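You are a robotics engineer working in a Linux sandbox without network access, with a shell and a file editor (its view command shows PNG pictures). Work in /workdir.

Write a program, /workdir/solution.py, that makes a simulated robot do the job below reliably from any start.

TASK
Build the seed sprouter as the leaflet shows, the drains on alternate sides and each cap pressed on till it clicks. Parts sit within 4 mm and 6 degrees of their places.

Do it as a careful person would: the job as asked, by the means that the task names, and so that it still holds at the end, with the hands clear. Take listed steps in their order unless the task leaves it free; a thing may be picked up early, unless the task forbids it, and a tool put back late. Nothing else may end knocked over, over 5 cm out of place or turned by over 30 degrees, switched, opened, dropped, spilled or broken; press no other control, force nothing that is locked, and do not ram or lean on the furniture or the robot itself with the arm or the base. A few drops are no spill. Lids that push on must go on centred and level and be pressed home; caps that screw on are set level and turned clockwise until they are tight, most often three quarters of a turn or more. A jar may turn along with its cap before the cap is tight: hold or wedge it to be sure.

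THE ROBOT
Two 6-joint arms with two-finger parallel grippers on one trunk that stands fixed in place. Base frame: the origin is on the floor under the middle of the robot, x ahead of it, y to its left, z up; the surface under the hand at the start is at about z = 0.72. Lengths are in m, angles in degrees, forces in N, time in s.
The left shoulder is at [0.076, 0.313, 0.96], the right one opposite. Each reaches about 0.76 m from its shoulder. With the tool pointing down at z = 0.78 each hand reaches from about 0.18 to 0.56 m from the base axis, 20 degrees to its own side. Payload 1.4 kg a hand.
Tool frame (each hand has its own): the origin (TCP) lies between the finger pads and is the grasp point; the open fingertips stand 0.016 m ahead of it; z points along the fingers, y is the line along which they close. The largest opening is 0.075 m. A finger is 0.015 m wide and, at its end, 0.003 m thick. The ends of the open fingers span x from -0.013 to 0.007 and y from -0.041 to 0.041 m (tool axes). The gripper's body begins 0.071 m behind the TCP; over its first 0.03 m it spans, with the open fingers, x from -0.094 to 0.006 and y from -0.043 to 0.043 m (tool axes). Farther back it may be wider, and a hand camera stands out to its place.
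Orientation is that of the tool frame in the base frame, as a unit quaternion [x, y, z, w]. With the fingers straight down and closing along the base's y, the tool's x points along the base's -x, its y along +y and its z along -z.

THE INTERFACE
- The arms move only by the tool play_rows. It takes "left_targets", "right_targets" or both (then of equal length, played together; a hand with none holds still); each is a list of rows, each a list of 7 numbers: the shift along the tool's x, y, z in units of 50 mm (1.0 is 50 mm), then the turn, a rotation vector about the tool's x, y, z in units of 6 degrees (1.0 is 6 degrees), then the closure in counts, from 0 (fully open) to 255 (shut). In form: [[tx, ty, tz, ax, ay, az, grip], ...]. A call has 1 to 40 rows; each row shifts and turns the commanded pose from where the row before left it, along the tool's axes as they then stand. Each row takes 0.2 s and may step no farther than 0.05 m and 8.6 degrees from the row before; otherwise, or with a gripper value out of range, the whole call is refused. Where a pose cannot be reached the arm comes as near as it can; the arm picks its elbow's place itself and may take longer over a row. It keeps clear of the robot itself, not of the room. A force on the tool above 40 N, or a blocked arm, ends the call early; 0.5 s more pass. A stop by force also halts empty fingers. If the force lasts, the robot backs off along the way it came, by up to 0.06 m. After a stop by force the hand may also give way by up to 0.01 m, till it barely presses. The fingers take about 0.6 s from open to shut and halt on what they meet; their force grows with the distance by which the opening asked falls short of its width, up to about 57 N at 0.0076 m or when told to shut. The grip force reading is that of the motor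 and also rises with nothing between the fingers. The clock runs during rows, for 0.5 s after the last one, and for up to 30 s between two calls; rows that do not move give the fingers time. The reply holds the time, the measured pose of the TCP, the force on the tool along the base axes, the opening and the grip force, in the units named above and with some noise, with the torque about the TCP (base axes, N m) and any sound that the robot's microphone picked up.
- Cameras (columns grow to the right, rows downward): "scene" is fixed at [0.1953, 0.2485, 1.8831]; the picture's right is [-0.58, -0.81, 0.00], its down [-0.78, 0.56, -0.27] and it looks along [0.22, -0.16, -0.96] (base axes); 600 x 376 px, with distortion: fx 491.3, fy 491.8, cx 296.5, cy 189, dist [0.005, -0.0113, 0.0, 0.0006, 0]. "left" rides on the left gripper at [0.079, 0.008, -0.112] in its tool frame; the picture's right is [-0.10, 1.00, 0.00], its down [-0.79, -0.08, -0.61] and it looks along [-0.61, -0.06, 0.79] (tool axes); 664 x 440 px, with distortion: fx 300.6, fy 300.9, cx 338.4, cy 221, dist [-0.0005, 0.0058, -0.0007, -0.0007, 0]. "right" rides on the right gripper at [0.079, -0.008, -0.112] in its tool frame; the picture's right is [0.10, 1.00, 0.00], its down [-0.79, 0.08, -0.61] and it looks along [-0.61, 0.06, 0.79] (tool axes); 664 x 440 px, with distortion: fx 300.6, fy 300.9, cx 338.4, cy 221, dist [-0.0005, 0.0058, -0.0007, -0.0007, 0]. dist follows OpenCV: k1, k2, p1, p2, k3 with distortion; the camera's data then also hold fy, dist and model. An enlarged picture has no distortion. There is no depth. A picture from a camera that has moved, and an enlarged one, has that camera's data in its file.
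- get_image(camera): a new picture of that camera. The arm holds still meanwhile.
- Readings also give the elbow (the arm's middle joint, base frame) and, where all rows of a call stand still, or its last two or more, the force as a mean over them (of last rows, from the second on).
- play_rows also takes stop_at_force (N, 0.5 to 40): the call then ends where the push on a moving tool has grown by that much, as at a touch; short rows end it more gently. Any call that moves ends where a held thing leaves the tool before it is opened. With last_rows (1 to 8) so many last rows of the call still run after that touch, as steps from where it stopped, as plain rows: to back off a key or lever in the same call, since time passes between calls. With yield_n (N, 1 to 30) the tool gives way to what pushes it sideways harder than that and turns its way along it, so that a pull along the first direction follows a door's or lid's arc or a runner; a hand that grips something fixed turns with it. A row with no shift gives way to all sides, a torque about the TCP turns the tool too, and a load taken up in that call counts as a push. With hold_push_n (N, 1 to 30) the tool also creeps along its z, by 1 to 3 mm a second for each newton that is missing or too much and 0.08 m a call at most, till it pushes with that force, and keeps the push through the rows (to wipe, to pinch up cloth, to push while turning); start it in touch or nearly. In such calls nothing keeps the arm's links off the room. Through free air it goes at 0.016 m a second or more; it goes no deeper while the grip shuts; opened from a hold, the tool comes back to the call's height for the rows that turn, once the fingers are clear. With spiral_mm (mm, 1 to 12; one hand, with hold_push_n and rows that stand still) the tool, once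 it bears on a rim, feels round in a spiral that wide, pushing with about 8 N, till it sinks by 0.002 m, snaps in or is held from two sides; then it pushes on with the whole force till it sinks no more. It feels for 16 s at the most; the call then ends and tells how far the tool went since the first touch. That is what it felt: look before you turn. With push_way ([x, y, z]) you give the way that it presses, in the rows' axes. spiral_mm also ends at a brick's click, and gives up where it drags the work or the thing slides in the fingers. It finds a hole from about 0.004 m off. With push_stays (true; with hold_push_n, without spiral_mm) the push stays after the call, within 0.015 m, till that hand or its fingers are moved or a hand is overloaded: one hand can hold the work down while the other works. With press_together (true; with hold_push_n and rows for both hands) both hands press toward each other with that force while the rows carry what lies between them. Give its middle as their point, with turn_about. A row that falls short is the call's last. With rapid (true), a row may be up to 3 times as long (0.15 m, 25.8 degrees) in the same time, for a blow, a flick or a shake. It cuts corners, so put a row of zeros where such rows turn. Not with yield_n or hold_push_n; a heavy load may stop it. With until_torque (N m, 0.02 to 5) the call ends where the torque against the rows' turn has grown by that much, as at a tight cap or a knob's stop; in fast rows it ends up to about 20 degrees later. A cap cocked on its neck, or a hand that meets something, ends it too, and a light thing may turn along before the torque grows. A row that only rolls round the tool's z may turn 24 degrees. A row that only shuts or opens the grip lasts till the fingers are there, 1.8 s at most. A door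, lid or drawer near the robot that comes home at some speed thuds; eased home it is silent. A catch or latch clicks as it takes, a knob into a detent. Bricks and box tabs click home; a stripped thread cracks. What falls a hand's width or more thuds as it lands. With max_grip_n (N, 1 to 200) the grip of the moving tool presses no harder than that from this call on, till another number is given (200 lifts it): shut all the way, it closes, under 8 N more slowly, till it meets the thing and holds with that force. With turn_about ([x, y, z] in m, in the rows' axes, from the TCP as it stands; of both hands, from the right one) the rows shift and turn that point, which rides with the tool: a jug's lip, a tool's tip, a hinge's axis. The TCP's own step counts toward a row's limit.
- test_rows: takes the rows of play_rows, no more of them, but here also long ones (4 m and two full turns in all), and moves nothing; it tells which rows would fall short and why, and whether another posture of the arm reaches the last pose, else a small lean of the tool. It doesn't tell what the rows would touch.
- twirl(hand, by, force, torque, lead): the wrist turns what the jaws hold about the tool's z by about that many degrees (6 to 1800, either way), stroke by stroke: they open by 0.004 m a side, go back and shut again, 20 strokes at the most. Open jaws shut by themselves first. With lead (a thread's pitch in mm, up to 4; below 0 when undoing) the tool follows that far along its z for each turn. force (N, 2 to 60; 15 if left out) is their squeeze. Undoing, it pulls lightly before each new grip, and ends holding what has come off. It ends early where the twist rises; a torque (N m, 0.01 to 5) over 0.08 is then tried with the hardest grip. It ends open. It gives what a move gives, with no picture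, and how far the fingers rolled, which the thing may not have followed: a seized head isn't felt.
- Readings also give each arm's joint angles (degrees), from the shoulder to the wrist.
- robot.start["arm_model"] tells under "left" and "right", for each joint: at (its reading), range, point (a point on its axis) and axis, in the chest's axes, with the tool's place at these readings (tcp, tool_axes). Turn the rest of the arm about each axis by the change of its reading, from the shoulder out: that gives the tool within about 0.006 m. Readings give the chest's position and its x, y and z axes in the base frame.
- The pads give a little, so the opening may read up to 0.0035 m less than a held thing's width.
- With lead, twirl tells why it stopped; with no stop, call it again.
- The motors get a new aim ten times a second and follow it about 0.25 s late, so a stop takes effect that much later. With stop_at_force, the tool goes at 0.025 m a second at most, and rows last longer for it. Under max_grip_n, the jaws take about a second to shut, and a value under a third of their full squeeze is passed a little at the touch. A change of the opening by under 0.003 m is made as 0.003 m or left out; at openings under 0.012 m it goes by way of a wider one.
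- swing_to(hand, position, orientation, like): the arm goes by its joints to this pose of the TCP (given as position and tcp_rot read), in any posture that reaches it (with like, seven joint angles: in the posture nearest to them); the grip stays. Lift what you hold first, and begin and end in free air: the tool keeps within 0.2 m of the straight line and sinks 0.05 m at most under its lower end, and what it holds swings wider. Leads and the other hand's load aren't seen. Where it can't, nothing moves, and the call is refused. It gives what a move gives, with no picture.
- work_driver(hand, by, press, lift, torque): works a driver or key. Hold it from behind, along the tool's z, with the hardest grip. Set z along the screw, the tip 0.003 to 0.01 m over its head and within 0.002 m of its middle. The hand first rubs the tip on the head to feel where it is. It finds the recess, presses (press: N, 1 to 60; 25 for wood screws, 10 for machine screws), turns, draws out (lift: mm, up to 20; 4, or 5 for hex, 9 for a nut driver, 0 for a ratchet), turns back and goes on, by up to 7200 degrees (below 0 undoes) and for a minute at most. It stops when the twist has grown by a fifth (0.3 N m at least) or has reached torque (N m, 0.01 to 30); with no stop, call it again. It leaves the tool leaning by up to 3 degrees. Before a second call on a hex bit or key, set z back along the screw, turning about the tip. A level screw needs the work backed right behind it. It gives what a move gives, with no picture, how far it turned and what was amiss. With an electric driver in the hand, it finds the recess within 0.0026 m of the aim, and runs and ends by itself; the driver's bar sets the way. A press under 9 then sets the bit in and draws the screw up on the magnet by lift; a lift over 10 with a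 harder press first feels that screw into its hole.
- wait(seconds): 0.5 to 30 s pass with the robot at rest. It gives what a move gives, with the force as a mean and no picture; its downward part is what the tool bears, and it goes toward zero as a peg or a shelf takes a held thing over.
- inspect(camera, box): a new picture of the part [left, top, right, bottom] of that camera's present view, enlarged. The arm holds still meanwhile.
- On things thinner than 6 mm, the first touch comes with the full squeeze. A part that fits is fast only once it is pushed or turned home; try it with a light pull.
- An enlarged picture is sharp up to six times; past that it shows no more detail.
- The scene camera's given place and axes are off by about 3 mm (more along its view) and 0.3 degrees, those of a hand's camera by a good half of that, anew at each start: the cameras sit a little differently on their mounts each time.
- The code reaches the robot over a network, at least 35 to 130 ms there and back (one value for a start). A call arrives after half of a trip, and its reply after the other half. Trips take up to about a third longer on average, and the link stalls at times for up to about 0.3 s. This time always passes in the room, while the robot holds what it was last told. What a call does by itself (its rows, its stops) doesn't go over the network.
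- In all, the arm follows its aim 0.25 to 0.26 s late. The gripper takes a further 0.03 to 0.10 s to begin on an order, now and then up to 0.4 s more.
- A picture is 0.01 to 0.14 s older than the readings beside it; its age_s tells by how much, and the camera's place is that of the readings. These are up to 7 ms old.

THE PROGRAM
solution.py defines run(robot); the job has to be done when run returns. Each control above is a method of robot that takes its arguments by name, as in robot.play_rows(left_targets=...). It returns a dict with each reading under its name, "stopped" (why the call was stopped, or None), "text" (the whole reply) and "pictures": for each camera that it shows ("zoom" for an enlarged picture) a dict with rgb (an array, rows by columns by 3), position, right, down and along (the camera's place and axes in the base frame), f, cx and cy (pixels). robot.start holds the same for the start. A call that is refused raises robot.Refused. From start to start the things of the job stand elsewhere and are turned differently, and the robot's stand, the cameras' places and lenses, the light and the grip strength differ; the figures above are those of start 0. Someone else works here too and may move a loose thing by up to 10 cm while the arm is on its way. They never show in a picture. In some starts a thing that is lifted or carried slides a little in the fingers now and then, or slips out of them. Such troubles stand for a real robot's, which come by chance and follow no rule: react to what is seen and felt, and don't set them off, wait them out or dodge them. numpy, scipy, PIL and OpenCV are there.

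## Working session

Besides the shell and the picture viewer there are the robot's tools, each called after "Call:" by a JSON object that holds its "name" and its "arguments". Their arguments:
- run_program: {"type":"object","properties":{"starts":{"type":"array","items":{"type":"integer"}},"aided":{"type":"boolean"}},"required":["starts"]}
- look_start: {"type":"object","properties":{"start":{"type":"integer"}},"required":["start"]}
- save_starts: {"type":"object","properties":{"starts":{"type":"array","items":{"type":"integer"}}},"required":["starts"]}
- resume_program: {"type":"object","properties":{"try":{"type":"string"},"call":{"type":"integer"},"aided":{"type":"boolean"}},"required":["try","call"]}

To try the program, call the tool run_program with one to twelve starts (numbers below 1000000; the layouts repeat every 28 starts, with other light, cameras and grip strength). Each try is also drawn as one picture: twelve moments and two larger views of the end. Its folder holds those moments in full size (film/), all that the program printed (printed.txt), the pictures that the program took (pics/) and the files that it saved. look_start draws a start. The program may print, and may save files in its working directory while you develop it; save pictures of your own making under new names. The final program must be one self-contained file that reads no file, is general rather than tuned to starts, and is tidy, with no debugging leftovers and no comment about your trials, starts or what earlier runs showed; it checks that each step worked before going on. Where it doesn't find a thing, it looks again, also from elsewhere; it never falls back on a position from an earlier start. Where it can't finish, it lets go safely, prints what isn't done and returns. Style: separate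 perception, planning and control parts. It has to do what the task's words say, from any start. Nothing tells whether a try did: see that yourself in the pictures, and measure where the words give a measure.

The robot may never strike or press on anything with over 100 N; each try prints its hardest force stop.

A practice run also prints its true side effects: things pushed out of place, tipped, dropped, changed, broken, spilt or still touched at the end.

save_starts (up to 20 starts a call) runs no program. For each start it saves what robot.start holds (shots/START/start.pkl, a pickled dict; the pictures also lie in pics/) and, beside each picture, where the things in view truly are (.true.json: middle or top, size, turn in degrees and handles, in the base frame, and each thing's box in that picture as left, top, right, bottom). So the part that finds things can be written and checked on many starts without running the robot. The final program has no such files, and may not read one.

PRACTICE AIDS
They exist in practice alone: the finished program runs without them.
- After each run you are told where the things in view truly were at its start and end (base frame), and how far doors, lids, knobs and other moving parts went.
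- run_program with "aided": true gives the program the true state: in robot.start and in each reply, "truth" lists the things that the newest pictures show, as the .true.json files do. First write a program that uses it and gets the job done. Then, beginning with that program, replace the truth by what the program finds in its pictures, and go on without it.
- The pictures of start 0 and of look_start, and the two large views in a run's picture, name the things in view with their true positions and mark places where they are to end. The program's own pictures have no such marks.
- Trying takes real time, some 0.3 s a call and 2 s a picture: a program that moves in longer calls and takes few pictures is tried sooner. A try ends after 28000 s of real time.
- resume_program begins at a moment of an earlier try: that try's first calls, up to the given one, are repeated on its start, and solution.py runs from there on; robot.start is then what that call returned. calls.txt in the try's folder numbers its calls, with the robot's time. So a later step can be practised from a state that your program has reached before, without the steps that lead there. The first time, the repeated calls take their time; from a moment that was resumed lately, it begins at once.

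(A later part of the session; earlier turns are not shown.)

View /workdir/tmp/slip128.png

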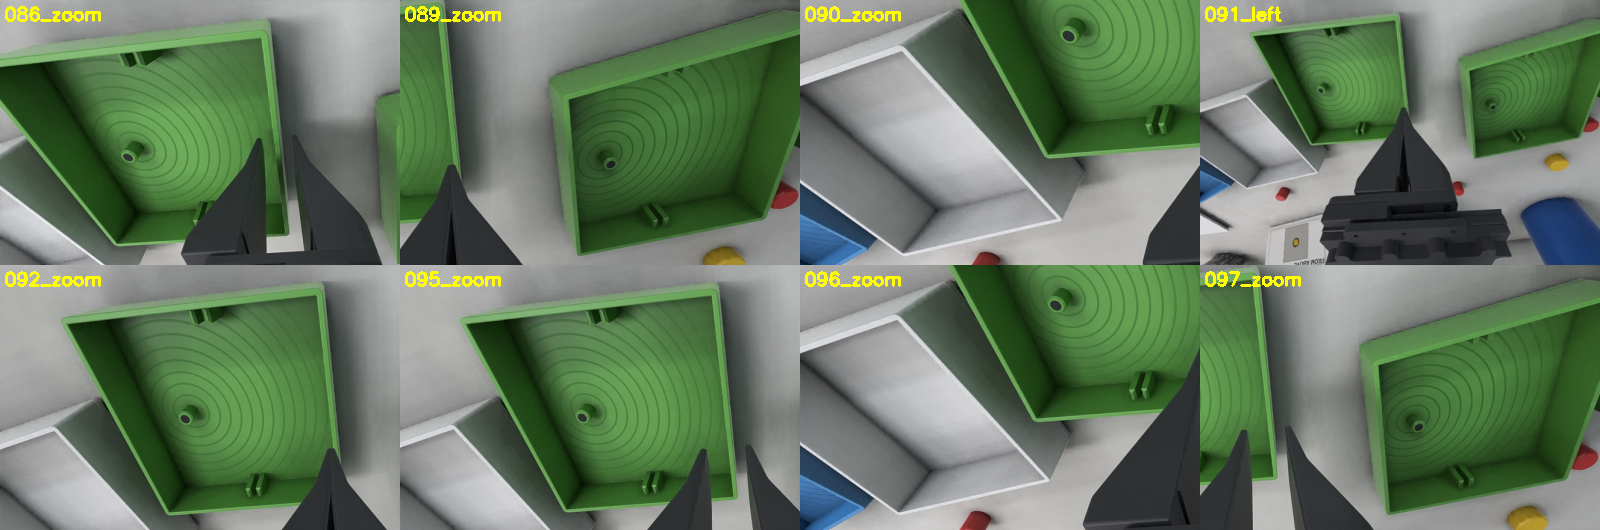

